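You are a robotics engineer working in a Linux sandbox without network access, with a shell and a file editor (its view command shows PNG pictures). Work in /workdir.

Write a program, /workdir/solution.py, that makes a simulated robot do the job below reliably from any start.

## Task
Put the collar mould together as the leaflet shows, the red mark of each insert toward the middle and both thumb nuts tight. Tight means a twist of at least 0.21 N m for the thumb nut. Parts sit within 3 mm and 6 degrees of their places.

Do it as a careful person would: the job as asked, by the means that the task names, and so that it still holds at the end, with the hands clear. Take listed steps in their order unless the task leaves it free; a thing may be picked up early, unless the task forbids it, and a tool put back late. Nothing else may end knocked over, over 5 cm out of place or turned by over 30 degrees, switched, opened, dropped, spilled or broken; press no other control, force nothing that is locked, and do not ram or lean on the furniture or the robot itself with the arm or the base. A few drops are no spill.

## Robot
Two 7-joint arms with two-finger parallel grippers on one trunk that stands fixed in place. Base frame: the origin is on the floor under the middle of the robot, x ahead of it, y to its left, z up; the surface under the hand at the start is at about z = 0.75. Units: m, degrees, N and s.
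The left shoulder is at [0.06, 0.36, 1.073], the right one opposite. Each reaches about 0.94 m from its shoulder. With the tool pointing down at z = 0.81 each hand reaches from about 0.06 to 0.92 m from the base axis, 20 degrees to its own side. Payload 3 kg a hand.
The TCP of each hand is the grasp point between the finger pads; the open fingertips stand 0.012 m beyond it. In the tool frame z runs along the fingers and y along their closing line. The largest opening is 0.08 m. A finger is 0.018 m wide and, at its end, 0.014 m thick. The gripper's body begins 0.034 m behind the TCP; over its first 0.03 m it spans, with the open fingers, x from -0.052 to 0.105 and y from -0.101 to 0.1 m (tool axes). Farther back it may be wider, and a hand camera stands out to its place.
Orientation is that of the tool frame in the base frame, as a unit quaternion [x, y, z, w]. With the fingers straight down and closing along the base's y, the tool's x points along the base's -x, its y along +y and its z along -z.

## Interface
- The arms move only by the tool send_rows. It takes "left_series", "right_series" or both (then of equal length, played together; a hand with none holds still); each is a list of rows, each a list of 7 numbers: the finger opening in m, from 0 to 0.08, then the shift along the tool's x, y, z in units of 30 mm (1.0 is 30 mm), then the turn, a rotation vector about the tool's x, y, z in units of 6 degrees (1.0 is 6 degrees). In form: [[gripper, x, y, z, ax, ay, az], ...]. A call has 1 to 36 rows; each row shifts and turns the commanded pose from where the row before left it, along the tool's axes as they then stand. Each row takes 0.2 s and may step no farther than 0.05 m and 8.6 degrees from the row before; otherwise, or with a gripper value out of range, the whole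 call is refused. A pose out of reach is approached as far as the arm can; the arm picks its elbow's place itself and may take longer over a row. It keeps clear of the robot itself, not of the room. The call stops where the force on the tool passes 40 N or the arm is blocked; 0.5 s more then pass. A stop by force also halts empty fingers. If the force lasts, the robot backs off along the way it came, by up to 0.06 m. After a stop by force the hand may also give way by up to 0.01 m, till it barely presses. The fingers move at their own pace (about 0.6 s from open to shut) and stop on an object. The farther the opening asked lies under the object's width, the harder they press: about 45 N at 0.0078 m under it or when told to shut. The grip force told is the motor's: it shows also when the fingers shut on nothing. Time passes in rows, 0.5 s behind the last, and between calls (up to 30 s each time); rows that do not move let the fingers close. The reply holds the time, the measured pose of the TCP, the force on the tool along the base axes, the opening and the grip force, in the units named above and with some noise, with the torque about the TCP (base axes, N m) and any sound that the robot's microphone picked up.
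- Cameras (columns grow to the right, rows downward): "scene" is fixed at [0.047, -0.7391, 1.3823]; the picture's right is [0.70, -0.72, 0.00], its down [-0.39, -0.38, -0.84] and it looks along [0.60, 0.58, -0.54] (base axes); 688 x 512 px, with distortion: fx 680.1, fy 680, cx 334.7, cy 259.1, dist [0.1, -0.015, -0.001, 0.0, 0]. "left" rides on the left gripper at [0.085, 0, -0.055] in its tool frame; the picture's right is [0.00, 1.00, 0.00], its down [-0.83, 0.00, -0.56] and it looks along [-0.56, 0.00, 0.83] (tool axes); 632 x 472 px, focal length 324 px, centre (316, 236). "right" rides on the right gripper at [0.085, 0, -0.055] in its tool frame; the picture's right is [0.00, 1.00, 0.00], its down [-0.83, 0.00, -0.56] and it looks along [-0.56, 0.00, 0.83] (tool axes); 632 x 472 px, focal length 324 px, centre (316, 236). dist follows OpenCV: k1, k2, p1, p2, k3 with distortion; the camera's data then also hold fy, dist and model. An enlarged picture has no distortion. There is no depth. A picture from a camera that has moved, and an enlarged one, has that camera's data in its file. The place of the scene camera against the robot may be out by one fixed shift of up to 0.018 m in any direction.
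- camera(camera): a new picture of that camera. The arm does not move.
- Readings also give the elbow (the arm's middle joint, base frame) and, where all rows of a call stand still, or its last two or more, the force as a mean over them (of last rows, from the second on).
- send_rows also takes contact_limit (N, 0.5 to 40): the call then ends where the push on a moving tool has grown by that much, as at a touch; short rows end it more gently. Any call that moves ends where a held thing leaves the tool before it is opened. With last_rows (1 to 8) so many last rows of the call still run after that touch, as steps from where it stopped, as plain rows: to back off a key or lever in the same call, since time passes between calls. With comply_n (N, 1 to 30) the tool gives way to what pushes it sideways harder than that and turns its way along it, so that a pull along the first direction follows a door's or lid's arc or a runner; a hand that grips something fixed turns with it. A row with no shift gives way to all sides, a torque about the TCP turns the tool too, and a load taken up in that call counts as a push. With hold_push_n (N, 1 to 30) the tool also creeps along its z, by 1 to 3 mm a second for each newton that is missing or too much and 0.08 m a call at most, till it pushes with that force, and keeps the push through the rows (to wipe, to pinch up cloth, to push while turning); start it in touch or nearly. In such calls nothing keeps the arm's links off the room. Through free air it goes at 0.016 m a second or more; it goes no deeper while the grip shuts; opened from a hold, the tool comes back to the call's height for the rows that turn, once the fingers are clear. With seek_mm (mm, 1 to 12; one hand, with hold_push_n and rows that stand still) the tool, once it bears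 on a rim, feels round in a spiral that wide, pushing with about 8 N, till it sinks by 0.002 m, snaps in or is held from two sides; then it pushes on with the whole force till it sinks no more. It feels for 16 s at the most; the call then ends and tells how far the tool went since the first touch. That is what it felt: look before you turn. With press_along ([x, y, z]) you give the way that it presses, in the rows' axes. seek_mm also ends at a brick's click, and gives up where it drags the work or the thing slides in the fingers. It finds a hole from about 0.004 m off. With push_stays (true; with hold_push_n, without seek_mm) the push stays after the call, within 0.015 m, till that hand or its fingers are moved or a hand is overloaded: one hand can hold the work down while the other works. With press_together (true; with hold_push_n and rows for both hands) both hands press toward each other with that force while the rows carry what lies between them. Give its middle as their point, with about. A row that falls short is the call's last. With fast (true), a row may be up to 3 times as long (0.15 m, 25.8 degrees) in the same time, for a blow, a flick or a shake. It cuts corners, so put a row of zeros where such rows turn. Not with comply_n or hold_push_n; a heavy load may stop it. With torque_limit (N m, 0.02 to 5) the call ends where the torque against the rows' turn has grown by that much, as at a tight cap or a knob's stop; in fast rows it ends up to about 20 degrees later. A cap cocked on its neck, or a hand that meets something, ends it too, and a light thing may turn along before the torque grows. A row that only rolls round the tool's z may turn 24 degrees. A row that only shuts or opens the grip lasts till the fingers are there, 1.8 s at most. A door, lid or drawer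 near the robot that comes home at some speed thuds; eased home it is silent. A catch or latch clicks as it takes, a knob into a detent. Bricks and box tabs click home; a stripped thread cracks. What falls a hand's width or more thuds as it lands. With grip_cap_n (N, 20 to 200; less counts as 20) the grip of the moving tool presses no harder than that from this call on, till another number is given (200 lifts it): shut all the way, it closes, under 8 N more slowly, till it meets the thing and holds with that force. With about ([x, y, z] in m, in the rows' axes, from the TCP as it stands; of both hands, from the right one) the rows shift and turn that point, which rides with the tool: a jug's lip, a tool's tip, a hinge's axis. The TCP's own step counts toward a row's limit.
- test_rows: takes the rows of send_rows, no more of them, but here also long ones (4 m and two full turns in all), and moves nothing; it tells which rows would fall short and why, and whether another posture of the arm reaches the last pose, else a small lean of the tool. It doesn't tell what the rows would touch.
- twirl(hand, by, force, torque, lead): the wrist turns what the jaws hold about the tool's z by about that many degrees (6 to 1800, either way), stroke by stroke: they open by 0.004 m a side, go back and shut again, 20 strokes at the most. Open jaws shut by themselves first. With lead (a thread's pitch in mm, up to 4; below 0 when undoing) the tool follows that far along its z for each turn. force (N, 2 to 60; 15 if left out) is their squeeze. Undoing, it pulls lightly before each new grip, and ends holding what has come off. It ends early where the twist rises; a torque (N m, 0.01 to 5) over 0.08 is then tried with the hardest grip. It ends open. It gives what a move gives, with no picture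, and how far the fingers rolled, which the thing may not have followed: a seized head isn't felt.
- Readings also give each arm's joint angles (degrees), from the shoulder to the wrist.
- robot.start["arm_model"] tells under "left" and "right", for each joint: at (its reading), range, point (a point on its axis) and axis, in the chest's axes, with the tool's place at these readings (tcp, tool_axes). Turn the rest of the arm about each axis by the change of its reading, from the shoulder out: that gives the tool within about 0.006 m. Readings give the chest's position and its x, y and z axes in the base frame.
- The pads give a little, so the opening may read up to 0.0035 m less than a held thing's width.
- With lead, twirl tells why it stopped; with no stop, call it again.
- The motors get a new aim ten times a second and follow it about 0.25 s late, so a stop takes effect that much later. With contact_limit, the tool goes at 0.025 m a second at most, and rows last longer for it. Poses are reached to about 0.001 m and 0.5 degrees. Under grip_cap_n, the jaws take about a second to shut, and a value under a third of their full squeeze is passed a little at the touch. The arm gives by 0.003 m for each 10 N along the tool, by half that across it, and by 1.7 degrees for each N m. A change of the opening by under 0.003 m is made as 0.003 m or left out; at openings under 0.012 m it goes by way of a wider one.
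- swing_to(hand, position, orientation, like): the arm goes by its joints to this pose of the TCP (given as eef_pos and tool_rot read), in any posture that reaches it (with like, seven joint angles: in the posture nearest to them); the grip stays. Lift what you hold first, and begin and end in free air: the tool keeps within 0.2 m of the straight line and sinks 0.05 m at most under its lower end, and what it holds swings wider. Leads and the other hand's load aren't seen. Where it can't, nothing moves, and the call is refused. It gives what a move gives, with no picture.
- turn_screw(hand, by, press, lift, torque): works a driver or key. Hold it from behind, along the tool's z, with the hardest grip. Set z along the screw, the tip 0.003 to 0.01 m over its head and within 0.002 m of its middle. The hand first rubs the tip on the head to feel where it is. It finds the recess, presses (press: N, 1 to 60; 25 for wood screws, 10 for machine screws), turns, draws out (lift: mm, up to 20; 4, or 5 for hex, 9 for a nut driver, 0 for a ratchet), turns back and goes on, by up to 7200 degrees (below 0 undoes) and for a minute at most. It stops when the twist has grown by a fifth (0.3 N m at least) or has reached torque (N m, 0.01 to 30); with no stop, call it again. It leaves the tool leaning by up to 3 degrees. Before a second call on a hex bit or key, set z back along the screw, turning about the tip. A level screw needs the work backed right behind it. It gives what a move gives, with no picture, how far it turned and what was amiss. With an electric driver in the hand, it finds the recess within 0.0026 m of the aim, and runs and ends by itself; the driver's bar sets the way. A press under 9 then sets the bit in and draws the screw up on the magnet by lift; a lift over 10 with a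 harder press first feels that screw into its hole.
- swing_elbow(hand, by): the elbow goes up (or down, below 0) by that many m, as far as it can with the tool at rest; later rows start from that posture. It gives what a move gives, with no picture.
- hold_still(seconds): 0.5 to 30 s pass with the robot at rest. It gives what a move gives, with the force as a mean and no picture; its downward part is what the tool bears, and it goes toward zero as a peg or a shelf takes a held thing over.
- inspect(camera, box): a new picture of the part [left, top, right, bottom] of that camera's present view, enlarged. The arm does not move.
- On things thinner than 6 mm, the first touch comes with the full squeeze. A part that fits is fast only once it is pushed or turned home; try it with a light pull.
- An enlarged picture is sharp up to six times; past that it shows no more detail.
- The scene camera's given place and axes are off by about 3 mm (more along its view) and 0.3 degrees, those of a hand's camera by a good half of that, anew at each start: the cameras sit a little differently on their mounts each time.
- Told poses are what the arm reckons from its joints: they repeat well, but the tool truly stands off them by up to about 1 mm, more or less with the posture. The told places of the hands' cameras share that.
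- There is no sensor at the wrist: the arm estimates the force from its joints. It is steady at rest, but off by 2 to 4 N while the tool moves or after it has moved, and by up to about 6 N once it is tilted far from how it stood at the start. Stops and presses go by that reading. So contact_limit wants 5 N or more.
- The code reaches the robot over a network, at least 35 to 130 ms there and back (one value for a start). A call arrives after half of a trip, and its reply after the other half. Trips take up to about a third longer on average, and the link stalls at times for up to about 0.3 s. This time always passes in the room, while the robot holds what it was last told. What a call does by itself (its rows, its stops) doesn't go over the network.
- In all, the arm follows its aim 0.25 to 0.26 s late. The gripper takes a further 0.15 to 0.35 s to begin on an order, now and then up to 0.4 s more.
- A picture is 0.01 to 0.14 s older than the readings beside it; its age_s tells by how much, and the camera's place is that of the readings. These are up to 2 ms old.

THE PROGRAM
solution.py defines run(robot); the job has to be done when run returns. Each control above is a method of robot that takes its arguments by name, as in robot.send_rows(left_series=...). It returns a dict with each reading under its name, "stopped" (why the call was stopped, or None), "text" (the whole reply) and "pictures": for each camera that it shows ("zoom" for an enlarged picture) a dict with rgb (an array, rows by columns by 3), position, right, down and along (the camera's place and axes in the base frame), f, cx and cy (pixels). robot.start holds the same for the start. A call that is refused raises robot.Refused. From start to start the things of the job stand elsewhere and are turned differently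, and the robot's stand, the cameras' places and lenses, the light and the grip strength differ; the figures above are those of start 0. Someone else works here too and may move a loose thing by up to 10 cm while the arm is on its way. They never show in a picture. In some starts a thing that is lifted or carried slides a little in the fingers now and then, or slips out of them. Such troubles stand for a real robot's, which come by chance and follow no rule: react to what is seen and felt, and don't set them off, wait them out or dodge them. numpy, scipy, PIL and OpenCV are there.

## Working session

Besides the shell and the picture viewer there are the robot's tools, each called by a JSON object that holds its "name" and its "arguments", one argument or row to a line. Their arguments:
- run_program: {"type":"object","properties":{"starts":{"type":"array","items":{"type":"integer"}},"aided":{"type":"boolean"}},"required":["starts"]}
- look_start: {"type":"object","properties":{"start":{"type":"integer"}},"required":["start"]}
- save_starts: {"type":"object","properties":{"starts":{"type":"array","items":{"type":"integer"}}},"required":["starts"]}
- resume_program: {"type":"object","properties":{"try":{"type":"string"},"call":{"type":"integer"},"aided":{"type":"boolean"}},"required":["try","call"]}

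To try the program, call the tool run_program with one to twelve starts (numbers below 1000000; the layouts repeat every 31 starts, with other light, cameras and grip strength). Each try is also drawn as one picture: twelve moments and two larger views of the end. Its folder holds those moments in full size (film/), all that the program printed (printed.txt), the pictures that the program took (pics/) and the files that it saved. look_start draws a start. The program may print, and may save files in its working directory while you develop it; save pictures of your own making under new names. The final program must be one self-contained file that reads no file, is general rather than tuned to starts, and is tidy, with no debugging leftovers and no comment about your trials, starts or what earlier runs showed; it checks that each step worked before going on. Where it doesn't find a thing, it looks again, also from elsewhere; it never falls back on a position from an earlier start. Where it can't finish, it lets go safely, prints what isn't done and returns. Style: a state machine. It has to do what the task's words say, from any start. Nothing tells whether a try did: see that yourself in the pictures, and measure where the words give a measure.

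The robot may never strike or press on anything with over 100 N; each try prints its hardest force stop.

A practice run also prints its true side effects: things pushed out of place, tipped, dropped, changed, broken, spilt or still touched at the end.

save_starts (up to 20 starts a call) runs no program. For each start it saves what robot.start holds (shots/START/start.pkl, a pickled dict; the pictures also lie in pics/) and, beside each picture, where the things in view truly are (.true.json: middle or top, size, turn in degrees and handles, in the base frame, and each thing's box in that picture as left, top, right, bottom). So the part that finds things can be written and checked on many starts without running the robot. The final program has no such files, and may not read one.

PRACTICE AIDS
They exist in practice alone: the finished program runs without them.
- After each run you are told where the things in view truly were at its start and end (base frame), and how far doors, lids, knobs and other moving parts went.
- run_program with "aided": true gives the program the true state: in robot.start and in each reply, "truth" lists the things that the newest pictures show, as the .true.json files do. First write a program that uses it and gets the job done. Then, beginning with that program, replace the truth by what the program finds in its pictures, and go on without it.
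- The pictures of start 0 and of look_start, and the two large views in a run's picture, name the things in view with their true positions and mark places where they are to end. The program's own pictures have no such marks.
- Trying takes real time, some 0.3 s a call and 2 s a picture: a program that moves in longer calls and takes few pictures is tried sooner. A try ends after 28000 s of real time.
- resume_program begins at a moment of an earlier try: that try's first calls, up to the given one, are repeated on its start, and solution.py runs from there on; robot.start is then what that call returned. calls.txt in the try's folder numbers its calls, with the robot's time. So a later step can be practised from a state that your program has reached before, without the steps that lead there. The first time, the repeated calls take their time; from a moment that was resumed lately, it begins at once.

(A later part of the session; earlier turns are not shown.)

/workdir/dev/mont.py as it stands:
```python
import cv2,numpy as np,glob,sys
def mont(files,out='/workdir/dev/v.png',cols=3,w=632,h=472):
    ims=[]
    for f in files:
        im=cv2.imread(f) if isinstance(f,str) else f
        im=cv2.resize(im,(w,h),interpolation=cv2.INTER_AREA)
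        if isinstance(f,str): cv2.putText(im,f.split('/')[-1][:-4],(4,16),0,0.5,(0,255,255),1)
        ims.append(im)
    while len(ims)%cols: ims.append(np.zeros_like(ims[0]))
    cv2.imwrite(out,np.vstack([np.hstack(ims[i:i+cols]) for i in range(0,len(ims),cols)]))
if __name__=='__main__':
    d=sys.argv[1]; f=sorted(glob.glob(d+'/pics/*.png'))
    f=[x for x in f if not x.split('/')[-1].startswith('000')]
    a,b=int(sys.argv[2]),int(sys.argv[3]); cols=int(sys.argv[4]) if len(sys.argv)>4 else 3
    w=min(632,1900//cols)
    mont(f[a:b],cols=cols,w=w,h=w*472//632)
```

```bash
cd /workdir && cat src/h_hand.py; sed -n 1,260p src/j_job.py
```

```text
# ---------------------------------------------------------------- the hands

class Trouble(Exception):
    """A step did not go as it should."""


class Hand:
    def __init__(self, robot, side):
        self.robot, self.side = robot, side
        self.mount = None
        self.grip = 80.0
        self.read(robot.start)

    def read(self, reply):
        position, quaternion = reply[f"{self.side}_eef_pos"], reply[f"{self.side}_tool_rot"]
        self.pose = frame(np.array(position) * 1000 - TABLE_ORIGIN, Rotation.from_quat(quaternion).as_matrix())
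        self.opening = reply[f"{self.side}_opening"] * 1000
        self.elbow = np.array(reply[f"{self.side}_elbow"]) * 1000 - TABLE_ORIGIN
        return reply["stopped"]

    def wound(self, pose):
        """A tool pose's yaw, counted within the range of the wrist."""
        middle = wrist_middle(self.side, pose[:3, 3])
        return middle + wrap(yaw_of(pose) - middle)

    def between(self, start, end, step=45.0, angle=8.3):
        """Tool poses on the straight way from one pose to another."""
        yaws = np.array([self.wound(start), self.wound(end)])
        lean = turn(-UP * yaws[0]) @ start[:3, :3]
        change = turn_vector(lean.T @ turn(-UP * yaws[1]) @ end[:3, :3])
        shift = end[:3, 3] - start[:3, 3]
        count = int(max(np.linalg.norm(shift) / step, (np.ptp(yaws) + np.linalg.norm(change)) / angle)) + 1
        return [frame(start[:3, 3] + share * shift,
                      turn(UP * (yaws[0] + share * (yaws[1] - yaws[0]))) @ lean @ turn(share * change))
                for share in np.arange(1, count + 1) / count]

    def row(self, shift=(0, 0, 0), rotation=(0, 0, 0)):
        return [float(value) for value in (self.grip / 1000, *np.divide(shift, 30), *np.divide(rotation, 6))]

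    def rows(self, poses, step=45.0, angle=8.3, start=None):
        rows, last = [], self.pose if start is None else start
        for pose in poses:
            for point in self.between(last, pose, step, angle):
                change, last = inverse(last) @ point, point
                rows.append(self.row(change[:3, 3], turn_vector(change[:3, :3])))
        return rows

    def send(self, rows, **options):
        """Plays rows and tells why they were stopped, if they were."""
        for first in range(0, len(rows), 36):
            stopped = self.read(self.robot.send_rows(**{f"{self.side}_series": rows[first:first + 36]}, **options))
            if stopped:
                return stopped
        return None

    def move(self, *poses, step=45.0, angle=8.3, **options):
        """Goes through these poses, which are expected to be free."""
        stopped = self.send(self.rows(poses, step, angle), **options)
        miss = inverse(self.pose) @ poses[-1]
        if stopped:
            raise Trouble(f"the {self.side} hand did not get through: {stopped}")
        if np.linalg.norm(miss[:3, 3]) > 6 or np.linalg.norm(turn_vector(miss[:3, :3])) > 4:
            self.ease(poses[-1])
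            raise Trouble(f"the {self.side} hand fell short")

    def ease(self, commanded):
        """Takes the commanded pose back to where the hand really is."""
        self.send(self.rows([self.pose], start=commanded))

    def reaches(self, poses):
        reply = self.robot.test_rows(**{f"{self.side}_series": self.rows(poses, 300, 60)})
        return f"{self.side} hand would fall short" not in reply

        self.grip = opening
        return self.send([self.row()])

    def roll(self, angle, step=23.9):
        """Rows that turn the tool about its own axis; above 0 they tighten a thread."""
        count = int(abs(angle) / step) + 1
        return [self.row(rotation=(0, 0, angle / count))] * count

    def raise_elbow(self):
        """Brings the elbow back above the arm when it has swung to the side."""
        out = unit((self.pose[:3, 3] - SHOULDERS[self.side])[:2])
        x, y, _ = self.elbow - SHOULDERS[self.side]
        if not -110 < (out[0] * y - out[1] * x) * np.sign(SHOULDERS[self.side][1]) < 45:
            self.read(self.robot.swing_elbow(hand=self.side, by=0.2))

    def route(self, goal, relief, load):
        """The lowest way over the things on the table to a pose above the goal."""
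        options = []
        for limit in max(self.pose[0, 3], goal[0, 3]) - np.array([0, 50, 100, 150, 220, 300]):
            corners = [self.pose, *(at(x=min(0, limit - pose[0, 3])) @ pose for pose in (self.pose, goal)), goal]
            legs = [self.between(a, b, 15, 6) for a, b in zip(corners, corners[1:])]
            way = np.array([self.pose] + sum(legs, []))
            needed = way[:, 2, 3] + relief.headroom(way, self.opening if len(load) else self.grip, load)
            corners = [at(z=max(0, needed.max() - pose[2, 3])) @ pose for pose in corners]
            way[:, 2, 3] = np.maximum(way[:, 2, 3], needed.max())
            cost = 3 * needed.max() + 15 * len(way) + 2000 * np.isinf(strain(self.side, way)).mean()
            corners += [at(z=max(0, needed[-1] - goal[2, 3])) @ goal]
            options.append((cost, corners))
        return min(options, key=lambda option: option[0])[1]

    def travel(self, goal, relief, load=np.zeros((0, 3))):
        """Rises, crosses the table and comes down to the goal, or to where it is still clear above it."""
        raised, *corners, end = self.route(goal, relief, load)
        if raised[2, 3] > self.pose[2, 3] + 2:
            self.move(raised, step=25)
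        kept = [pose for pose, after in zip(corners, corners[1:]) if min(span(pose[:3, 3], after[:3, 3]),
                                                                         span(pose[:3, 3], raised[:3, 3])) > 1]
        self.move(*kept, corners[-1])
        if end[2, 3] < corners[-1][2, 3] - 2:
            self.move(end, step=25)
        self.raise_elbow()

    def pause(self, seconds):
        self.read(self.robot.hold_still(seconds=seconds))

    def look(self):
        self.pause(0.5)
        reply = self.robot.camera(camera=self.side)
        return View(reply["pictures"][self.side], self.pose, self.opening, self.mount)

    def look_closely(self, point, radius):
        """A whole picture and an enlarged one of the surroundings of a point."""
        view = self.look()
        half = np.clip(radius / view.pixel_size(point), 40, 200) * view.size / view.size[1]
        middle = np.clip(view.project(point), half, view.size - half)
        reply = self.robot.inspect(camera=self.side, box=[int(value) for value in (*middle - half, *middle + half)])
        return [view, View(reply["pictures"]["zoom"], self.pose, self.opening, view.mount)]


# ---------------------------------------------------------------- the job

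STROKE = 260.0          # of the wrist, when it turns a nut
THREAD = 1.5            # pitch of the studs
NUT_DOWN = 54.0         # height of a nut's foot on the cover plate
NUT_OPENING = 37.5      # of the fingers, when they turn back around a nut
TWIST = 0.3             # N m that a nut has to bear without turning

# For each round of the survey: the shift ahead, the y of the left and of the right hand, and their yaw.
ROUNDS = ((0, 160, -160, 0), (0, 290, -340, 0), (30, 40, -430, 0), (-60, 310, -40, 0), (0, 200, -200, 60))


class Job:
    """The state machine. Each state is a method that returns the next one.

    survey -> hunt -> choose -> approach -> grasp -> carry -> aim -> lower -> release -> check -> choose
    choose -> approach -> grasp -> drag -> survey, if the base has to come within reach
    choose -> take_nut -> run_down -> tighten -> choose, for a nut that stands on its stud
    Any trouble leads to recover and from there to a new survey; the last state is finish.
    """

    def __init__(self, robot):
        self.robot = robot
        self.hands = {side: Hand(robot, side) for side in SHOULDERS}
        self.seats = leaflet_steps()
        self.things = []            # all that stands on the table
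        self.phantoms = []          # parts that a closer look or the fingers did not bear out
        self.shunned = []           # tool poses that did not work
        self.leads = []             # places at which a missing part may lie
        self.overviews = []         # the pictures of the last survey
        self.lost_at = np.zeros(3)
        self.room = self.pull = None
        self.base_settled = self.outdated = self.mishap = False
        self.hand = self.leg = self.hold = self.target = None
        self.setbacks = self.searches = self.turns = self.tries = 0

    def run(self):
        state = self.survey
        while state:
            try:
                state = state()
            except (Trouble, self.robot.Refused) as trouble:
                print(f"{state.__name__}: {trouble}")
                self.setbacks += 1
                state = self.recover if self.setbacks <= 24 else self.finish

    # what is known

    @property
    def base(self):
        return of_kind(self.things, BASE)[0]

    def open_seats(self):
        return [seat for seat in self.seats if not seat.filled]

    def loose_nut(self):
        return next((seat for seat in of_kind(self.seats, NUT) if seat.filled and not seat.tight), None)

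    def wanted(self, kind):
        return 1 if kind in (BASE, BLOCK, LEAFLET) else len(of_kind(self.open_seats(), kind))

    def missing(self):
        return [kind for kind in KINDS if len(of_kind(self.things, kind)) < self.wanted(kind)]

    def others(self, thing):
        return [other for other in self.things if other is not thing]

    def planner(self):
        return Planner(self.things, self.room, self.shunned)

    def mould_shape(self, without=None):
        shape = Shape().add(BASE.shape, np.eye(4))
        for seat in self.seats:
            if seat.filled and seat is not without:
                shape.add(seat.kind.shape, seat.offset)
        return shape

    def holding(self):
        return self.hold is not None and self.hand.opening > max(self.leg.width * 0.7, self.leg.width - 12)

    # moves that several states share

    def park(self, hand):
        rest = tool_at([600, 290 * np.sign(SHOULDERS[hand.side][1]), 380])
        if np.linalg.norm(hand.pose[:3, 3] - rest[:3, 3]) > 20:
            hand.travel(rest, Relief(self.things))

    def take_turn(self, side):
        """Makes this hand the working one and takes the other out of its way."""
        for hand in self.hands.values():
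            if hand.side != side:
                self.hand = hand
                self.park(hand)
        self.hand = self.hands[side]

    def hover(self, point, again=False):
        """Brings a hand camera above a point or, if again, to another side of it. Tells whether one gets there."""
        stands = list(itertools.product(range(0, 360, 30), (0, 15, -15, 30)))
        tools = np.array([tool_at(point + UP * 85 - (10 + 1.5 * pitch) * heading(yaw), yaw, pitch) for yaw, pitch in stands])
        yaws, pitches = np.transpose(stands)
        turns = np.abs(wrap(yaws - yaw_of(self.hand.pose))) - 75 if again else wrap(yaws - 50 * self.searches) / 3
        relief = Relief(self.things)
        costs = {side: self.planner().standing(side, tools, np.abs(turns) / 25 + np.abs(pitches) / 16, 60, relief)
                 + (3 if again else 0.5) * (hand is not self.hand) for side, hand in self.hands.items()}
        options = sorted((cost, side, index) for side in costs for index, cost in enumerate(costs[side]) if np.isfinite(cost))
        for _, side, index in options[:5]:
            self.take_turn(side)
            self.hand.grip = 60.0
            if self.hand.reaches([at(z=60) @ self.hand.pose, at(z=60) @ tools[index], tools[index]]):
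                self.hand.travel(tools[index], relief)
                return True
        return False

    def reconsider(self, thing):
        """Forgets how a part lies, and returns the state that looks for it at that place."""
        self.things.remove(thing)
        self.leads, self.lost_at, self.outdated = [(thing.kind, thing.middle, None)], thing.middle, True
        return self.hunt

    def let_go(self):
        """Sets down what the working hand still holds, opens it and lifts it clear."""
        hand = self.hand
        if self.holding() and self.leg.thing.kind is not BASE:
            hand.send(hand.rows([at(z=8 - hand.pose[2, 3]) @ hand.pose], 5), contact_limit=8)
        self.hold = None
        if hand and hand.grip == 0:
            hand.set_grip(min(hand.opening + 14, 80))
            hand.send(hand.rows([at(z=45) @ hand.pose], 15))

    # looks that several states share

    def overview(self, hand, tool, views):
        """Adds a picture from high above to this hand's views. The first ones also tell how its camera sits."""
        hand.grip = 80.0
        hand.travel(tool, Relief(self.things))
        views.append(hand.look())
        if self.room is None:
            start = Hand(self.robot, hand.side)
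            hand.mount = find_mount([View(self.robot.start["pictures"][hand.side], start.pose, start.opening), *views])
            for view in views if hand.mount is not None else ():
                view.remount(hand.mount)

    def sight_mould(self, view, hiding=()):
        """Notes where the base is and returns its pose as this hand sees it."""
        base = self.base
        pose, share = locate([view], base, [*of_kind(self.things, BLOCK), *hiding])
        if share < BASE.doubt + 0.1:
            raise Trouble("the mould base is not where it was")
        base.pose = at(*pose[:2, 3], 0, yaw_of(pose))
        return pose

    def sight_part(self, thing):
        """Notes how a loose part lies and returns its pose as this hand sees it; None if it lies otherwise."""
        kind = thing.kind
        views = self.hand.look_closely(thing.middle + UP * kind.top / 5, 45 if thing.toppled else min(kind.width + 16, 60))
        pose, share = locate(views, thing, self.others(thing))
        if share < (0.36 if thing.sure else 0.66):
            return None
        if kind is INSERT and not thing.toppled:
            pose, plain = toward_mark(views, pose)
            if plain < 0.1:
                self.shunned.append((self.hand.side, self.leg.grasp))
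                raise Trouble("the red mark of the insert cannot be made out")
        thing.pose = settled(kind, pose)
        return pose

    def examine(self, seat):
        """Notes whether a seat is filled, or a part stands askew on it. Returns that part's pose; None if there is none."""
        kind, seat.filled = seat.kind, False
        self.base.shape = self.mould_shape()
        expected = Thing(kind, self.base.pose @ seat.offset, kind.shape)
        views = self.hand.look_closely(expected.place + UP * kind.top, min(kind.width, 44) / 2 + 18)
        mould = self.sight_mould(views[0], [expected])
        lowest = at(*seat.offset[:2, 3], NUT_DOWN) if kind is NUT else seat.offset
        shape = among(kind.shape, mould @ lowest, [Thing(BASE, mould, self.base.shape)])
        raised = shifted_best(views[-1:], shape, [mould @ lowest], np.arange(0, 14, 0.5)[:, None] * UP)
        fits = [fit(views, shape, pose, (1, 1, 3, 2, 2, 3 if kind.period else 0), 3) for pose in (mould @ seat.offset, raised)]
        pose, share = fits[int(fits[1][1] > fits[0][1] + 0.04)]
        if share < 0.52:
            return None
        pose = toward_mark(views, pose)[0] if kind is INSERT else pose
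        miss = inverse(mould @ lowest) @ pose
        if span(miss[:3, 3], UP) > 2.5 or miss[2, 3] > (12 if kind is NUT else 2.5) or max(tilt_of(miss), abs(yaw_of(miss))) > 5:
            self.things.append(Thing(kind, self.base.pose @ lowest @ miss, kind.shape))
            return pose
        seat.filled, seat.offset = True, at(z=max(0, miss[2, 3]) * (kind is NUT)) @ lowest
        self.base.shape = self.mould_shape()
        return pose

    # states that look for things

    def survey(self):
        """Looks at the whole table, from more and more places until all that is needed is found."""
        views, earlier = {side: [] for side in self.hands}, self.things
        x = min(self.base.place[0] - 40, 720) if earlier else 500
        if self.hand:
            self.park(self.hand)
        for number, (ahead, *sideways, yaw) in enumerate(ROUNDS):
            for (side, hand), y in zip(self.hands.items(), sideways):
                pitch = -8 if earlier or number else -20
                self.overview(hand, tool_at([max(x + ahead, 430), y, 325], -yaw * np.sign(y), pitch), views[side])
            search = Search(sum(views.values(), []))
            for kind in KINDS if number else KINDS[:1]:
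                shape = self.mould_shape() if kind is BASE else kind.shape
                poses = [thing.pose for thing in of_kind(earlier, kind) if not thing.toppled]
                if kind is CORE_PIN and (self.searches or not unmoved(BLOCK, earlier, search.things)):
                    poses += search.free_holes()
                search.find(kind, self.wanted(kind), shape, poses, self.phantoms)
            if not of_kind(search.things, BASE):
                x = 500 + 70 * number
                continue
            x = min(search.things[0].place[0] - 40, 720)
            if number:
                unseen = [kind for kind in (BLOCK, LEAFLET) if not of_kind(search.things, kind)]
                self.things = search.things + [thing for thing in earlier if thing.kind in unseen]
                if not self.missing() or (earlier and number > 1 and not self.searches):
                    break
        if not of_kind(search.things, BASE):
            print("the mould base is not to be found")
            return self.finish
        if self.room is None:
            points = np.vstack([apply(thing.pose, rim_of(thing.kind)) for thing in self.things if thing.kind is not LEAFLET])
            self.room = np.array([points.min(0), points.max(0)])[:, :2]
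        self.pull, self.base_settled, self.outdated, self.overviews = None, False, False, search.views
        due = [seat for seat in self.open_seats() if seat.kind is self.open_seats()[0].kind]
        self.leads = [(seat.kind, apply(self.base.pose @ seat.offset, seat.kind.middle), seat)
                      for seat in due if self.mishap or seat.kind in self.missing()]
        self.leads += [lead for kind in self.missing() if kind.hold for lead in self.leads_for(kind)]
        self.mishap = False
        return self.hunt

    def leads_for(self, kind):
        """Where to look for a missing part, the likeliest first: where it shows, where it fell, on the mould."""
        fall = np.array([*self.lost_at[:2], Relief(self.things).height(self.lost_at, 0).clip(0, 42) + 6])
        found = leads(self.overviews, self.things, self.room, kind) + [(0.25, fall)] * bool(self.lost_at.any())
        found += [(0.15, apply(self.base.pose, (x, y, 40))) for x in range(-100, 101, 40) for y in (-22, 22)]
        points = []
        for _, point in sorted(found, key=lambda lead: -lead[0] - 0.25 * np.exp(-span(lead[1], fall) / 100)):
            points += [point] * all(span(point, other) > 15 for other in points)
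        return [(kind, point, None) for point in points[:20 if self.searches else 8]]

    def hunt(self):
        """Looks closely, from two sides, at the next of the likely places for a missing part."""
        self.leads = [(kind, point, seat) for kind, point, seat in self.leads if seat or kind in self.missing()]
        if not self.leads:
            return self.survey if self.outdated else self.choose
        kind, point, seat = self.leads.pop(0)
        if not self.hover(point):
            return self.hunt
        if seat:
            self.examine(seat)
            return self.hunt
        views = self.hand.look_closely(point, 55)
        views += (self.hand.look_closely(point, 55) if self.hover(point, again=True) else views)[::-1]
        pose = locate_part(views, kind, point, self.things)
        if pose is not None:
            thing = Thing(kind, settled(kind, pose), kind.shape, sure=True)
            if sum(span(thing.middle, phantom.middle) < 8 for phantom in of_kind(self.phantoms, kind)) < 2:
```

```bash
cd /workdir && sed -n 260,540p src/j_job.py; cat dev/z_dev.py; cat dev/t50.py; cat dev/x9.py
```

```text
            if sum(span(thing.middle, phantom.middle) < 8 for phantom in of_kind(self.phantoms, kind)) < 2:
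                self.things.append(thing)
                self.outdated = False
        return self.hunt

    def choose(self):
        """Settles on the next carry, in the leaflet's order."""
        self.turns += 1
        seats, planner = self.open_seats(), self.planner()
        if self.turns > 120:
            return self.finish
        if self.loose_nut():
            return self.take_nut
        if not seats:
            return self.finish
        if not self.base_settled and all(seat.kind is INSERT for seat in self.seats if seat.filled):
            self.pull, self.base_settled = planner.best_pull(seats), True
        legs = planner.toward_pull(self.pull, seats) if self.pull else []
        if not legs:
            self.pull, legs = None, planner.toward_seat(seats[0])
        if not legs:
            print(f"no {seats[0].kind.name} is found where a hand can take it")
            self.searches, self.phantoms = self.searches + 1, []
            return self.survey if self.searches <= 4 else self.finish
        leg = self.leg = legs[0]
        leg.thing.pose, self.tries = leg.start, 0
        self.take_turn(leg.side)
        ends = leg.grasp, leg.goal @ inverse(leg.start) @ leg.grasp
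        for count, end in enumerate(ends, 1):
            if not self.hand.reaches([at(z=lift) @ tool for tool in ends[:count] for lift in (50, 0, 50)]):
                self.shunned.append((leg.side, end))
                return self.choose
        return self.approach

    # states that move a part

    def approach(self):
        """Brings the open hand above the thing and looks where exactly it is."""
        hand, leg, thing = self.hand, self.leg, self.leg.thing
        hand.grip = opening_for(thing.kind, leg.width)
        hand.travel(at(z=45 + 60 * max(0, -leg.grasp[2, 0])) @ leg.grasp, Relief(self.things))
        before = thing.middle
        pose = self.sight_mould(hand.look()) if thing.kind is BASE else self.sight_part(thing)
        if pose is None:
            print(f"the {thing.kind.name} is not where it was")
            self.phantoms.append(thing)
            return self.reconsider(thing)
        change = thing.pose @ inverse(leg.start)
        if np.linalg.norm(thing.middle - before) > 8 or np.linalg.norm(turn_vector(change[:3, :3])) > 10:
            return self.choose
        leg.grasp = at(z=apply(pose, thing.kind.middle)[2] - thing.middle[2]) @ change @ leg.grasp
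        self.hold = None
        return self.grasp

    def grasp(self):
        """Goes down around the thing and shuts the fingers."""
        hand, leg, thing = self.hand, self.leg, self.leg.thing
        kind, tool = thing.kind, leg.grasp
        above = min(kind.width + 8, 40) if thing.toppled else kind.top + 18 - kind.hold
        hand.move(at(z=hand.pose[2, 3] - tool[2, 3]) @ tool, at(z=above) @ tool, step=20)
        hand.send(hand.rows([tool], 5), contact_limit=9)
        if np.linalg.norm(hand.pose[:3, 3] - tool[:3, 3]) > 3.5:
            self.shunned.append((hand.side, tool))
            raise Trouble(f"the fingers do not get around the {kind.name}")
        hand.set_grip(0.0)
        self.hold = inverse(tool) @ thing.pose
        if not self.holding() or hand.opening > leg.width + (8 if kind is INSERT or thing.toppled else 2.5):
            self.hold = None
            self.phantoms += [thing] * (kind is not BASE)
            self.shunned.append((hand.side, tool))
            raise Trouble(f"the fingers did not take the {kind.name}")
        return self.drag if kind is BASE else self.carry

    def drag(self):
        """Pulls the base over the table."""
        hand = self.hand
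        way = [pose @ inverse(self.pull.way[0]) @ hand.pose for pose in self.pull.way[1:]]
        if not hand.send(hand.rows(way, 8, 2.5)):
            hand.ease(way[-1])
        return self.release

    def carry(self):
        """Takes the part to a point above its goal from which the camera sees that goal."""
        leg, kind = self.leg, self.leg.thing.kind
        tool = leg.goal @ inverse(self.hold)
        if kind is PLATE and leg.seat:
            tool = at(*-65 * tool[:3, 1] * np.sign(tool[:3, 1] @ (tool[:3, 3] - SHOULDERS[leg.side]))) @ tool
        load = apply(self.hold, np.vstack([rim_of(kind), rim_of(kind) / 3]))
        self.hand.travel(at(z=100 * max(0, -tool[2, 0])) @ tool, Relief(self.others(leg.thing)), load)
        self.target = leg.goal
        return self.aim if tilt_of(leg.goal) < 25 else self.lower

    def aim(self):
        """Measures how the part sits in the fingers and where its place is."""
        hand, leg, kind, seat = self.hand, self.leg, self.leg.thing.kind, self.leg.seat
        held = hand.pose @ self.hold
        low, top = seat.entry if seat else held[2, 3], apply(held, UP * kind.top)
        views = hand.look_closely((top + [*leg.goal[:2, 3], low]) / 2, 0.4 * (top[2] - low) + min(kind.width, 44) / 2 + 8)
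        if not self.holding():
            raise Trouble(f"the {kind.name} has slipped from the fingers")
        hold = locate_held(views, kind, self.hold)
        if hold is not None:
            self.hold = hold
        if not seat:
            return self.lower
        if hold is None:
            raise Trouble(f"the {kind.name} cannot be made out in the fingers")
        held, before = Thing(kind, hand.pose @ hold, kind.shape), self.base.pose
        inside = inverse(before) @ leg.goal
        mould = self.sight_mould(views[0], [held])
        if kind is PLATE and span(mould[:3, 3], before[:3, 3]) < 2.5:
            mould = at(*(mould + before)[:3, 3] / 2, yaw_of(mould + before))
        if seat.host:
            pose = mould @ seat.host.offset
            shape = among(seat.host.kind.shape, pose, [held, Thing(BASE, mould, self.mould_shape(seat.host))])
            mould = fit(views, shape, pose, (1, 1, 0.2, 0, 0, 0.3), 1.5)[0] @ inverse(seat.host.offset)
        leg.goal = self.base.pose @ inside
        self.target = at(*(mould @ inside)[:3, 3], yaw_of(mould @ inside))
        return self.lower

    def lower(self):
        """Lets the part down until it rests, feeling for the hole if it stops above it."""
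        hand, leg, kind = self.hand, self.leg, self.leg.thing.kind
        aside = 1.2 * heading(137 * self.tries) * (self.tries > 1)
        tool = at(*aside) @ self.target @ inverse(self.hold)
        rim = leg.seat.entry if leg.seat else Relief(self.others(leg.thing)).height(leg.goal[:3, 3], 0)
        entry = max(0, rim - leg.goal[2, 3])

        def height():
            return hand.pose[2, 3] - tool[2, 3]

        if span(hand.pose[:3, 3], tool[:3, 3]) > 15:
            hand.move(at(z=max(0, entry + 15 - height())) @ hand.pose, at(z=entry + 15) @ tool, step=20)
        hand.move(at(z=entry + 10) @ tool, step=15)
        hand.move(at(z=entry + 4) @ tool, step=12)
        entered = True
        if kind is PLATE and leg.seat:
            hand.send(hand.rows([at(z=entry - 6) @ tool], 3), contact_limit=7)
            hold = locate_held([hand.look()], kind, self.hold)
            entered = height() < entry - 3 and hold is not None and tilt_of(inverse(hold) @ self.hold) < 1.5
        if entered:
            hand.send(hand.rows([at(z=-4) @ tool], 4), contact_limit=8)
        for _ in range(3 if entered and entry > 2 else 0):
            before = height()
            if before < 2.2 or not self.holding():
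                break
            hand.send([hand.row()] * 5, hold_push_n=10, seek_mm=1.5 if kind is PLATE else 3,
                      press_along=list(-hand.pose[2, :3]))
            if height() > before - 1:
                break
        if not self.holding():
            raise Trouble(f"the {kind.name} has slipped from the fingers")
        if height() < (2.2 if entry > 2 else 8):
            return self.release
        self.tries += 1
        if self.tries > (7 if leg.seat else 2):
            raise Trouble(f"the {kind.name} does not go down")
        hand.move(at(z=entry + 20 - height()) @ hand.pose, step=8)
        return self.carry

    def release(self):
        """Opens the fingers and lifts them clear."""
        hand, leg = self.hand, self.leg
        hand.set_grip(opening_for(leg.thing.kind, leg.width))
        self.hold, self.lost_at, leg.thing.pose = None, leg.goal[:3, 3], leg.goal
        hand.move(at(z=15) @ hand.pose, at(z=45 + 60 * max(0, -hand.pose[2, 0])) @ hand.pose, step=15)
        if leg.seat:
            return self.check
        if leg.back or leg.thing.kind is BASE:
            return self.survey
        return self.reconsider(leg.thing) if tilt_of(leg.start) > 25 else self.choose

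    def check(self):
        """Looks whether the part sits in its place."""
        seat = self.leg.seat
        self.things.remove(self.leg.thing)
        if self.examine(seat) is None:
            raise Trouble(f"the {seat.kind.name} does not show in its place")
        print(f"the {seat.kind.name} is", "in its place" if seat.filled else "askew")
        self.phantoms = []
        return self.choose

    # states that screw a nut down

    def stroke(self, angle, step, **options):
        """Takes a new grip on the nut and turns it on. Returns how far the wrist turned, and whether the twist stopped it."""
        hand, yaw = self.hand, self.hand.wound(self.target)
        if abs(hand.wound(hand.pose) - yaw) > 1.5:
            hand.grip = NUT_OPENING
            rows = [hand.row()] + hand.roll(hand.wound(hand.pose) - yaw)
            hand.grip = 0.0
            hand.send(rows + [hand.row()])
        if abs(hand.opening - NUT.width) > 3:
            raise Trouble("the fingers do not hold the nut")
        sink = np.clip(hand.pose[2, 3] - self.target[2, 3], 0, THREAD * angle / 360)
        stopped = hand.send([hand.row((0, 0, sink))] + hand.roll(angle, step), **options)
        if stopped and "torque" not in stopped:
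            raise Trouble(f"the nut cannot be turned: {stopped}")
        return yaw - hand.wound(hand.pose), bool(stopped)

    def take_nut(self):
        """Takes hold of the nut that stands on its stud, with the wrist wound back for a full stroke."""
        seat = self.loose_nut()
        place = self.lost_at = (self.base.pose @ seat.offset)[:3, 3]
        self.take_turn(min(self.hands, key=lambda side: strain(side, tool_at(place, wrist_middle(side, place)))
                           + 0.3 * (side != self.hand.side)))
        hand, yaw = self.hand, wrist_middle(self.hand.side, place) + STROKE / 2
        hand.grip = NUT_OPENING + 5
        hand.travel(tool_at(place + UP * (NUT.hold + 40), yaw), Relief(self.things))
        pose = self.examine(seat)
        if not seat.filled:
            raise Trouble("the nut is not on its stud")
        tool = tool_at(pose[:3, 3] + UP * NUT.hold, yaw)
        hand.move(at(z=16) @ tool, step=15)
        hand.move(tool, step=5, contact_limit=9)
        hand.set_grip(0.0)
        self.target = at(z=NUT_DOWN - 1 - seat.offset[2, 3]) @ tool
        return self.run_down

    def run_down(self):
        """Spins the nut down its stud, stroke by stroke, until it meets the plate."""
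        left = (self.loose_nut().offset[2, 3] - NUT_DOWN) / THREAD * 360 + 200
        left -= self.stroke(STROKE, 23.9, torque_limit=0.35, hold_push_n=4)[0]
        for _ in range(14):
            angle, stopped = self.stroke(STROKE, 23.9, torque_limit=0.35)
            left -= angle
            if left < (500 if stopped else 0) or angle < 60:
                break
        return self.tighten

    def tighten(self):
        """Turns the nut slowly until it has twice in a row withstood the twist, and looks whether it is down."""
        hand, seat, borne = self.hand, self.loose_nut(), 0
        for _ in range(9):
            angle, stopped = self.stroke(100, 6, torque_limit=TWIST)
            borne = borne + 1 if stopped and angle < 60 else 0
            if borne == 2:
                break
        hand.set_grip(NUT_OPENING + 5)
        hand.move(at(z=15) @ hand.pose, at(z=45) @ hand.pose, step=15)
        seat.offset = at(*seat.offset[:2, 3], NUT_DOWN)
        self.examine(seat)
        if not seat.filled or seat.offset[2, 3] > NUT_DOWN + 2 or borne < 2:
            raise Trouble("the nut is not tight")
        seat.tight = True
        print("the thumb nut is tight")
        return self.choose

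    # states for when things go wrong, and the last one

    def recover(self):
        """Puts back what the hand holds, or else frees it, so that the table can be looked at anew."""
        leg, self.mishap = self.leg, True
        if self.hold is not None:
            self.hand.pause(1)
            self.lost_at = self.hand.pose[:3, 3]
            if not self.holding() and leg.thing.kind is not BASE:
                self.things = self.others(leg.thing)
        if self.holding() and leg.thing.kind is not BASE and not leg.back:
            self.shunned.append((leg.side, leg.goal @ inverse(self.hold)))
            self.leg, self.tries = replace(leg, goal=leg.thing.pose, seat=None, back=True), 0
            return self.carry
        self.let_go()
        return self.survey

    def finish(self):
        """Takes the hands out of the way and tells what is not done."""
        for step in (self.let_go, *(partial(self.park, hand) for hand in self.hands.values())):
            try:
                step()
            except (Trouble, self.robot.Refused) as trouble:
                print(f"finish: {trouble}")
        left = [f"placing a {seat.kind.name}" for seat in self.open_seats()]
        left += ["tightening a thumb nut" for seat in of_kind(self.seats, NUT) if not seat.tight]
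        print("not done: " + ", ".join(left) if left else "the mould is together and both nuts are tight")
        return None


def run(robot):
    Job(robot).run()


# ---- development instrumentation
import pickle, traceback
_SH = []; _LOG = open('log.txt', 'w'); _T = {'t': 0, 'state': '', 'truth': []}
def _log(*a): print(*a, file=_LOG, flush=True)
np.set_printoptions(precision=1, suppress=True, linewidth=200)
def _p(P): return '(%.1f %.1f %.1f y%.1f t%.1f)' % (*P[:3, 3], yaw_of(P), min(tilt_of(P), 180 - tilt_of(P))) if P is not None else 'None'
_print = print
def print(*a, **k):
    _print(*a, **k)
    if 'file' not in k: _print('PRINT', *a, file=_LOG, flush=True)
class _Spy:
    def __init__(s, r): s.r = r; s.start = r.start; s.Refused = r.Refused; s.n = 0; s.side = 'left'
    def __getattr__(s, name):
        def call(**k):
            r = getattr(s.r, name)(**k); s.n += 1; _T['t'] = r.get('time', _T['t']); _T['n'] = s.n
            if r.get('truth'): _T['truth'] = r['truth']
            side = k.get('hand') or k.get('camera') or ('left' if 'left_series' in k else 'right' if 'right_series' in k else s.side); s.side = side
            opt = {a: b for a, b in k.items() if not a.endswith('series') and a not in ('hand', 'camera', 'box', 'press_along')}
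            ex = {a: r[a] for a in r if not a.startswith(("left", "right", "chest", "stopped")) and a not in ('stopped', 'text', 'time', 'truth', 'pictures')}
            if name in ('camera', 'inspect'): return r
            if name == 'test_rows':
                if ex: _log('  #%d test' % s.n, ex)
                return r
            P = frame(np.array(r[side + '_eef_pos']) * 1000 - TABLE_ORIGIN, Rotation.from_quat(r[side + '_tool_rot']).as_matrix())
            _log('  #%d %.1f %s %s%d %s %s o%.1f g%.0f F%s T%.2f el%s' % (s.n, r['time'], side[0], name[:5], len(k.get(side + '_series', [])), opt or '', _p(P), r[side + '_opening'] * 1000, r[side + '_grasp_force'], np.round(r[side + '_ft_force']).astype(int), r[side + '_torque'][2], np.round(np.array(r[side + '_elbow']) * 1000 - TABLE_ORIGIN).astype(int)), r['stopped'] or '', ex or '')
            return r
        return call
_vinit = View.__init__
def _vi(self, picture, tool, opening, mount=None):
    _vinit(self, picture, tool, opening, mount); self.idx = len(_SH)
    _SH.append((_T['state'], {k: picture[k] for k in ('rgb', 'position', 'right', 'down', 'along', 'f', 'cx', 'cy')}, tool, opening, mount, _T['truth']))
View.__init__ = _vi
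_fit = fit
def fit(views, shape, pose, *a, **k):
    r = _fit(views, shape, pose, *a, **k)
    if _T['state'] != 'survey' and not _T.get('quiet'):
        _log('    fit v%s n%d' % ([v.idx for v in views], len(shape.points)), _p(r[0]), 'moved', r[0][:3, 3] - pose[:3, 3], 'share %.2f' % r[1])
    return r
_mark = toward_mark
def toward_mark(views, pose):
    r = _mark(views, pose)
    if _T['state'] != 'survey': _log('    mark %.0f plain %.2f' % (yaw_of(r[0]), r[1]))
    return r
_CASES = []
def _near(kind, point):
    ts = [t for t in _T['truth'] if t['name'] == kind.name]
    if not ts: return ''
    t = min(ts, key=lambda t: np.linalg.norm(np.array(t['centre']) * 1000 - TABLE_ORIGIN - point))
    return 'truth off %s tilt %s' % (np.array(t['centre']) * 1000 - TABLE_ORIGIN - point, t['tilt'])
_lp = locate_part
def locate_part(views, kind, point, others):
    _T['quiet'] = True
    try: r = _lp(views, kind, point, others)
    finally: _T['quiet'] = False
    _CASES.append(([v.idx for v in views], kind.name, point, [(o.kind.name, o.pose) for o in others], [(s.kind.name, s.offset) for s in _T['job'].seats if s.filled], r))
    m = point if r is None else apply(r, kind.middle)
    _log('    PART case %d' % (len(_CASES) - 1), kind.name, 'None at' if r is None else 'tilt %.0f bearing %.0f at' % (tilt_of(r), bearing(r)), m, 'in base', apply(inverse(_T['job'].base.pose), m), _near(kind, m))
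    return r
def _wrap(name):
    f = getattr(Job, name)
    def g(self):
        _T['state'] = name; _T['job'] = self; _T['nth'] = 0; _log('%s t=%.0f call %s' % (name.upper(), _T['t'], _T.get('n')))
        r = f(self)
        if name == 'survey':
            _log('  things', ' '.join('%s(%.0f %.0f y%.0f)' % (t.kind.name[:4], *t.place[:2], yaw_of(t.pose)) for t in self.things)); _log('  leads', [(l[0].name[:4], l[1], bool(l[2])) for l in self.leads]) if self.leads else 0
        if name == 'choose' and r == self.approach:
            l = self.leg; _log('  leg', l.thing.kind.name, l.side, 'cost %.1f' % l.cost, 'grasp', _p(l.grasp), 'goal', _p(l.goal), 'seat' if l.seat else 'table')
        if name == 'aim': _log('  hold', self.hold[:3, 3], 'axis', np.degrees(self.hold[:2, 2]), 'target', _p(self.target), 'tool', _p(self.target @ inverse(self.hold)))
        return r
    g.__name__ = name; setattr(Job, name, g)
for _n in 'survey hunt choose approach grasp drag carry aim lower release note check take_nut run_down tighten recover finish'.split():
    if hasattr(Job, _n): _wrap(_n)
_run = run
def run(robot):
    try: _run(_Spy(robot))
    except Exception: _print(traceback.format_exc()[-900:]); _log(traceback.format_exc())
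    finally: pickle.dump(_SH, open('sh.pkl', 'wb')); pickle.dump(_CASES, open('cases.pkl', 'wb')); _print('t=%.0f' % _T['t'])
from t48 import *
def tabletop(views):
    total=seen=0
    for v in views:
        tone = np.log(cv2.GaussianBlur(v.rgb, (0, 0), 0.8) + 6)
        low, high = np.percentile(tone[..., 1], (55, 90))
        tone -= np.median(tone[(tone[..., 1] >= low) & (tone[..., 1] <= high)], 0)
        light, red, blue = tone[..., 1], tone[..., 0] - tone[..., 1], tone[..., 2] - tone[..., 1]
        t=(light>-.35)&(np.abs(red)<.15)&(np.abs(blue)<.2); free=~v.mask(v.cover,grown=5)
        L=sample(np.dstack([t&free,free]).astype(np.float32),v.project(CELLS)); total=total+L[...,0]; seen=seen+L[...,1]
    return total/np.maximum(seen,.5),seen
ims=[]
for run in sorted(glob.glob('/workdir/runs/0[23][0289]_start*/sh.pkl'))[-16:]:
    run=run.split('/')[3]; S,G=surveys(run); V=sviews(S,G[0]); f,seen=tabletop(V)
    im=np.dstack([f*255]*3).astype(np.uint8); im[seen<.5]=(90,0,0)
    solid=cv2.erode((f>.75).astype(np.uint8),np.ones((9,9),np.uint8))
    n,lab,st,_=cv2.connectedComponentsWithStats(solid); big=1+st[1:,4].argmax()
    x,y,w,h=st[big,:4]; cv2.rectangle(im,(x-12,y-12),(x+w+12,y+h+12),(0,255,0),2)
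    for t in {tuple(t['centre']):t for i in G[0] for t in S[i][5]}.values():
        c=(np.array(t['centre'][:2])*1000-CORNER)/CELL; cv2.circle(im,(int(c[1]),int(c[0])),4,(0,0,255),-1)
    ims.append(cv2.resize(im,None,fx=.55,fy=.55,interpolation=cv2.INTER_AREA))
stack(ims,4)

def _truth(job, name):
    r = job.robot.camera(camera=job.hand.side)
    return [(np.round(np.array(t['centre']) * 1000 - TABLE_ORIGIN).tolist(), t['yaw'], t['tilt']) for t in r['truth'] if t['name'] == name]
def _c(self):
    plate = of_kind(self.things, PLATE)[0]; self.take_turn('left'); hand = self.hand
    way = plate.pose[:3, 1] * np.sign(plate.pose[0, 1])
    for push, sign in ((12, 1), (20, -1), (30, 1), (20, -1)):
        hand.grip = 0.0
        yaw = yaw_of(plate.pose); yaw = yaw if abs(wrap(yaw + 45)) < 90 else yaw + 180
        top = tool_at(apply(plate.pose, (0, 0, 24)), yaw)
        hand.travel(at(z=30) @ top, Relief(self.things)); a = _truth(self, 'cover plate')
        hand.send(hand.rows([at(z=-3) @ top], 5), contact_limit=8)
        hand.send([hand.row()] * 4, hold_push_n=push)
        hand.send(hand.rows([at(*way * sign * 30) @ hand.pose], 3), hold_push_n=push)
        hand.send(hand.rows([at(z=30) @ hand.pose], 10))
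        b = _truth(self, 'cover plate'); _print(push, a, b)
        plate.pose = at(*b[0][0][:2], 0, b[0][1])
    return self.finish
_c.__name__ = 'choose'; Job.choose = _c
```

```bash
cd /workdir && cp -r src src_bak4 && cat dev/lg.sh dev/sm.sh dev/x8.py dev/ed.py; grep -n "CHOOSE" -A45 runs/031_start0/log.txt | cut -c1-220
```

```text
#!/bin/bash
# lg.sh run [from] [to]
sed -E 's/ \{"(left|right) joints allow[^}]*\}//; s/\{.seconds.: 0.5\} //; s/; the commanded pose is now the measured one//' /workdir/runs/$1*/log.txt | sed -n "${2:-1},${3:-\$}p" | cut -c1-${W:-170}
#!/bin/bash
# sm.sh run [from] [to]
grep -n "PART\|TRUE\|DROP\|  leg \|PRINT\|^SURVEY" /workdir/runs/$1/log.txt | sed -E 's/ +/ /g; s/\[ /[/g; s/; the commanded pose is now the measured one//; s/([0-9])\.[0-9]?([] )])/\1\2/g' | sed -n "${2:-1},${3:-\$}p" | cut -c1-${W:-150}

# ---- emulated slips
_RNG = np.random.default_rng(); _ARM = {}; _SEEN = set(); _P = {INSERT: 0, CORE_PIN: .35, GUIDE_PIN: .35, PLATE: .75, BUSH: .9, NUT: .7}
_grasp = Job.grasp
def _g(self):
    r = _grasp(self); _ARM.clear(); leg = self.leg
    if leg.seat and id(leg.seat) not in _SEEN:
        _SEEN.add(id(leg.seat))
        if _RNG.random() < _P[leg.thing.kind]: _ARM['phase'] = _RNG.choice(['end', 'aim', 'low', 'mid'], p=[.55, .2, .05, .2])
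    return r
_g.__name__ = 'grasp'; Job.grasp = _g
_send = Hand.send
def _s(self, rows, **options):
    phase, state = _ARM.get('phase'), _T['state']; _T['nth'] = _T.get('nth', 0) + 1; k = None
    if phase and _T['job'].hold is not None:
        total = self.pose[:3, :3] @ np.sum([r[1:4] for r in rows], 0) * 30
        if state == 'carry' and phase in ('end', 'mid') and len(rows) > 4 and np.hypot(*total[:2]) > 50:
            k = max(0, len(rows) - int(_RNG.integers(1, 5))) if phase == 'end' else int(_RNG.integers(0, len(rows)))
        elif state == 'lower' and phase != 'low': k, rows = 0, [self.row()]
        elif state == 'lower' and _T['nth'] == 2: k, rows = 0, [self.row()]
    if k is None: return _send(self, rows, **options)
    _ARM.clear(); wide = min(self.opening + 7, 80) / 1000
    rows = [list(r) for r in (rows + [self.row()] * 4)[:k + 4]]
    for r in rows[k:]: r[0] = wide
    _send(self, rows); _send(self, [self.row()])
    kind = _T['job'].leg.thing.kind
    _log('DROP', kind.name, phase, 'tool in base', apply(inverse(_T['job'].base.pose), self.pose[:3, 3])); _print('DROP', kind.name, phase)
    raise Trouble('slip')
Hand.send = _s
def _nut(self):
    self.loose_nut().tight = True; return self.choose
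_nut.__name__ = 'take_nut'; Job.take_nut = _nut
_choose = Job.choose
def _c(self):
    r = _choose(self)
    return self.finish if self.searches > 1 or _T['t'] > 1700 or self.setbacks > 11 else r
_c.__name__ = 'choose'; Job.choose = _c
_hunt = Job.hunt
def _h(self):
    if _T.get('last') is not self.overviews:
        _T['last'] = self.overviews
        for kind in self.missing():
            seen = {tuple(t['centre']): t for s in _SH[-len(self.overviews):] for t in s[5] if t['name'] == kind.name}
            for c, t in seen.items(): _log('  TRUE', kind.name, np.array(c) * 1000 - TABLE_ORIGIN, 'in base', apply(inverse(self.base.pose), np.array(c) * 1000 - TABLE_ORIGIN), 'tilt', t['tilt'])
    return _hunt(self)
_h.__name__ = 'hunt'; Job.hunt = _h
def sub(f,a,b):
    f={'a':'a_head','b':'b_shape','c':'c_models','d':'d_view','e':'e_search','f':'f_room','g':'g_plan','h':'h_hand','j':'j_job'}.get(f,f)
    f=f if '/' in f else f'/workdir/src/{f}.py'
    s=open(f).read(); assert s.count(a)==1,(f,s.count(a),a); open(f,'w').write(s.replace(a,b))
```

```bash
cd /workdir && cat dev/t48.py dev/t15.py dev/dv.py; ls shots | head -50
```

```text
from dv import *
def surveys(run):
    S=pickle.load(open(f'/workdir/runs/{run}/sh.pkl','rb')); out=[]; prev=None
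    for i,s in enumerate(S):
        if s[0]=='survey':
            if prev!='survey': out.append([])
            out[-1].append(i)
        prev=s[0]
    return S,out
def sviews(S,idx):
    # drops the start pictures; uses the mounts found later
    V=[]
    M={}
    for s in S[4:]:
        if s[4] is not None: M.setdefault('l' if s[2][1,3]>0 and s[0]=='survey' else 'r' if s[0]=='survey' else 'x',s[4])
    for i in idx:
        s=S[i]
        if i in (1,3): continue
        V.append(View(s[1],s[2],s[3],s[4] if s[4] is not None else M['l' if s[2][1,3]>0 else 'r']))
    return V
if __name__=='__main__':
    S,G=surveys(sys.argv[1]); V=sviews(S,G[int(sys.argv[2])])
    ims=[]
    for v in V[:6]:
        im=np.clip(v.rgb*1.3,0,255).astype(np.uint8)[:,:,::-1].copy(); im[v.tints['black']]=(im[v.tints['black']]*.5+(0,0,120)).astype(np.uint8); ims.append(im)
    stack(ims,2)
from dv import *
for s,vs,T in load_surveys():
    S=Search(vs); o=[]
    for k in KINDS:
        S.find(k,k.count,k.shape,S.free_holes() if k is CORE_PIN else ()); f=of_kind(S.things,k)
        if len(f)<k.count: o.append('missing '+k.name)
        for t in f:
            c=[tp(x) for x in T if x['name']==k.name]
            if c:
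                g=min(c,key=lambda q:span(q[:3,3],t.place)); d=span(g[:3,3],t.place)
                if d>4: o.append('%s d%.0f'%(k.name,d))
                if k is INSERT: o.append('mark %.0f %.2f'%(wrap(yaw_of(t.pose)-yaw_of(g)),toward_mark(vs,t.pose)[1]))
    print(s,o)
import glob,pickle,json,sys,os
src=''.join(open(f).read() for f in sorted(glob.glob('/workdir/src/[a-z]_*.py')))
DBG=[]
exec(compile(src,'sol','exec'))
from mont import mont
def mkview(t,opening=80.,mount=None):
    return View(t[1],frame(t[2]*1000-TABLE_ORIGIN,t[3]),opening,mount)
def startview(s,side):
    r=pickle.load(open(f'/workdir/shots/{s}/start.pkl','rb'))
    return View(r['pictures'][side],frame(np.array(r[side+'_eef_pos'])*1000-TABLE_ORIGIN,Rotation.from_quat(r[side+'_tool_rot']).as_matrix()),r[side+'_opening']*1000)
def rect(v,pose,xr,yr,s=10,gain=1.5,g=5):
    xs=np.arange(xr[0],xr[1],1/s); ys=np.arange(yr[1],yr[0],-1/s)
    X=np.stack(np.broadcast_arrays(xs[None,:],ys[:,None],0.),-1)
    im=np.clip(sample(v.rgb,v.project(apply(pose,X)))*gain,0,255).astype(np.uint8)[:,:,::-1].copy()
    for x in np.arange(np.ceil(xr[0]/g)*g,xr[1],g):
        u=int(round((x-xr[0])*s))
        if x%max(2*g,10 if s<10 else 0)==0: cv2.putText(im,'%d'%x,(u-8,12),0,.4,(0,255,255))
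        for y in np.arange(np.ceil(yr[0]/g)*g,yr[1],g):
            w=int(round((yr[1]-y)*s)); cv2.circle(im,(u,w),1,(0,255,255),-1)
            if u<g*s and y%(2*g)==0: cv2.putText(im,'%d'%y,(2,w+4),0,.4,(0,255,255))
    return im
def overlay(v,items,k=1,gain=1.4,covered=True):
    im=cv2.resize(np.clip(v.rgb*gain,0,255).astype(np.uint8)[:,:,::-1],None,fx=k,fy=k,interpolation=cv2.INTER_CUBIC)
    for shape,pose in items:
        for u in v.edges(shape,pose,covered)[1]:
            cv2.circle(im,tuple(np.round(((u+.5)*k-.5)*16).astype(int)),14,(0,255,0),-1,cv2.LINE_AA,4)
    return im
def stack(ims,cols):
    h=max(i.shape[0] for i in ims); w=max(i.shape[1] for i in ims)
    ims=[np.pad(i,((0,h-i.shape[0]),(0,w-i.shape[1]),(0,0))) for i in ims]
    while len(ims)%cols: ims.append(ims[0]*0)
    cv2.imwrite('/workdir/dev/v.png',np.vstack([np.hstack(ims[i:i+cols]) for i in range(0,len(ims),cols)]))
from scipy.optimize import least_squares
def refine(make,par,data,iters=4,window=.9,fixed=(),sig=3.):
    """data: list of (views,pose,leeway,axes,covered,args); jointly adjusts the shape's numbers and the poses"""
    par=dict(par); keys=[k for k in par if k not in fixed]; poses=[d[1] for d in data]; p0=dict(par)
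    for it in range(iters):
        H=np.eye(len(keys))/sig**2; b=np.array([p0[k]-par[k] for k in keys])/sig**2; fr=[]
        for n,(views,start,lee,axes,cov,args) in enumerate(data):
            sh=make(par,*args); poses[n],q=fit(views,sh,poses[n],lee,1.2,axes,cov); pose=poses[n]; fr.append(q)
            alts=[make({**par,k:par[k]+.01},*args) for k in keys]
            Js=[];Ks=[];os_=[];ws=[]
            for v in views:
                eye=apply(inverse(pose),v.eye)
                def allpts(s):
                    t=Shape(); t.points,t.tangents,t.sunken,t.stems=s.points,s.tangents,s.sunken,s.stems; return t.seen_from(eye)
                P,T=allpts(sh); sunk=np.r_[sh.sunken,np.zeros(len(P)-len(sh.sunken),bool)]
                vis=sunk|~sh.hides(P,eye,-.4); W=apply(pose,P); px=v.project(W); vis&=v.inside(px)
                if cov: vis&=~v.cover.hides(W,v.eye,1.)
                if vis.sum()<6: continue
                W=W[vis]; px=px[vis]; nr=unit(v.project(W+.2*T[vis]@pose[:3,:3].T)-px)[:,::-1]*[-1,1]
                size=v.pixel_size(W.mean(0)); win=max(1.5,window/size); o,c=v.nearest_edges(px,nr,win)
                sl=np.stack([((v.project(W+.1*a)-px)*nr).sum(1)*10 for a in np.eye(3)],1)
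                Js.append(np.hstack([sl@axes,np.radians(np.cross(W-pose[:3,3],sl))@axes]))
                K=[]
                for a in alts:
                    Q=allpts(a)[0]
                    K.append(((v.project(apply(pose,Q[vis]))-px)*nr).sum(1)*100 if len(Q)==len(P) else np.zeros(len(px)))
                Ks.append(np.stack(K,1)); os_.append(o); ws.append(c/(1+(o/(.5*win))**2)**2/(4*max(1,.4/size)**2))
            if not Js: continue
            J=np.vstack(Js);K=np.vstack(Ks);o=np.concatenate(os_);w=np.concatenate(ws)
            lee=np.array(lee,float)+1e-6; A=J.T@(J*w[:,None])+np.diag(1/lee**2); B=J.T@(K*w[:,None])
            ch=np.r_[axes.T@(pose[:3,3]-start[:3,3]),axes.T@turn_vector(pose[:3,:3]@start[:3,:3].T)]
            H+=K.T@(K*w[:,None])-B.T@np.linalg.solve(A,B); b+=K.T@(w*o)-B.T@np.linalg.solve(A,J.T@(w*o)-ch/lee**2)
        d=np.linalg.solve(H,b)
        for k,x in zip(keys,d): par[k]+=float(np.clip(x,-.7,.7))
        print({k:round(x,2) for k,x in par.items()},'found %.2f min %.2f'%(np.mean(fr),np.min(fr)))
    return par,poses
np.set_printoptions(precision=2,suppress=True,linewidth=200)
def side_of(t): return t[1].get('camera') or None
def tpose(t):
    return at(t['centre'][0]*1000,t['centre'][1]*1000,round(t['foot_top_z'][0]*1000-750),t['yaw'])
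_M={}
def mount_of(s,side):
    if (s,side) not in _M: _M[s,side]=find_mount([startview(s,side)])
    return _M[s,side]
def best_side(t,s):
    """which hand took this stored picture"""
    v=mkview(t); return v
KIND={'mould base':'base','cavity insert':'insert','core pin':'core pin','guide pin':'guide pin','cover plate':'plate','sprue bush':'bush','thumb nut':'nut','pin block':'block','leaflet':'leaflet'}
def tp(t): return tpose(t)@at(0,-96,0) if t['name']=='leaflet' else tpose(t)
def load_surveys():
    out=[]
    for s,ms,T in pickle.load(open('/workdir/dev/sv.pkl','rb')):
        S=pickle.load(open(f'/workdir/runs/009_start{s}/sh.pkl','rb'))
        out.append((s,[mkview(t,80,m) for t,m in zip(S,ms)],T))
    return out
0
1
10
11
12
13
14
15
16
17
18
19
2
20
21
22
23
24
25
26
27
28
29
3
30
4
5
6
7
8
9
```

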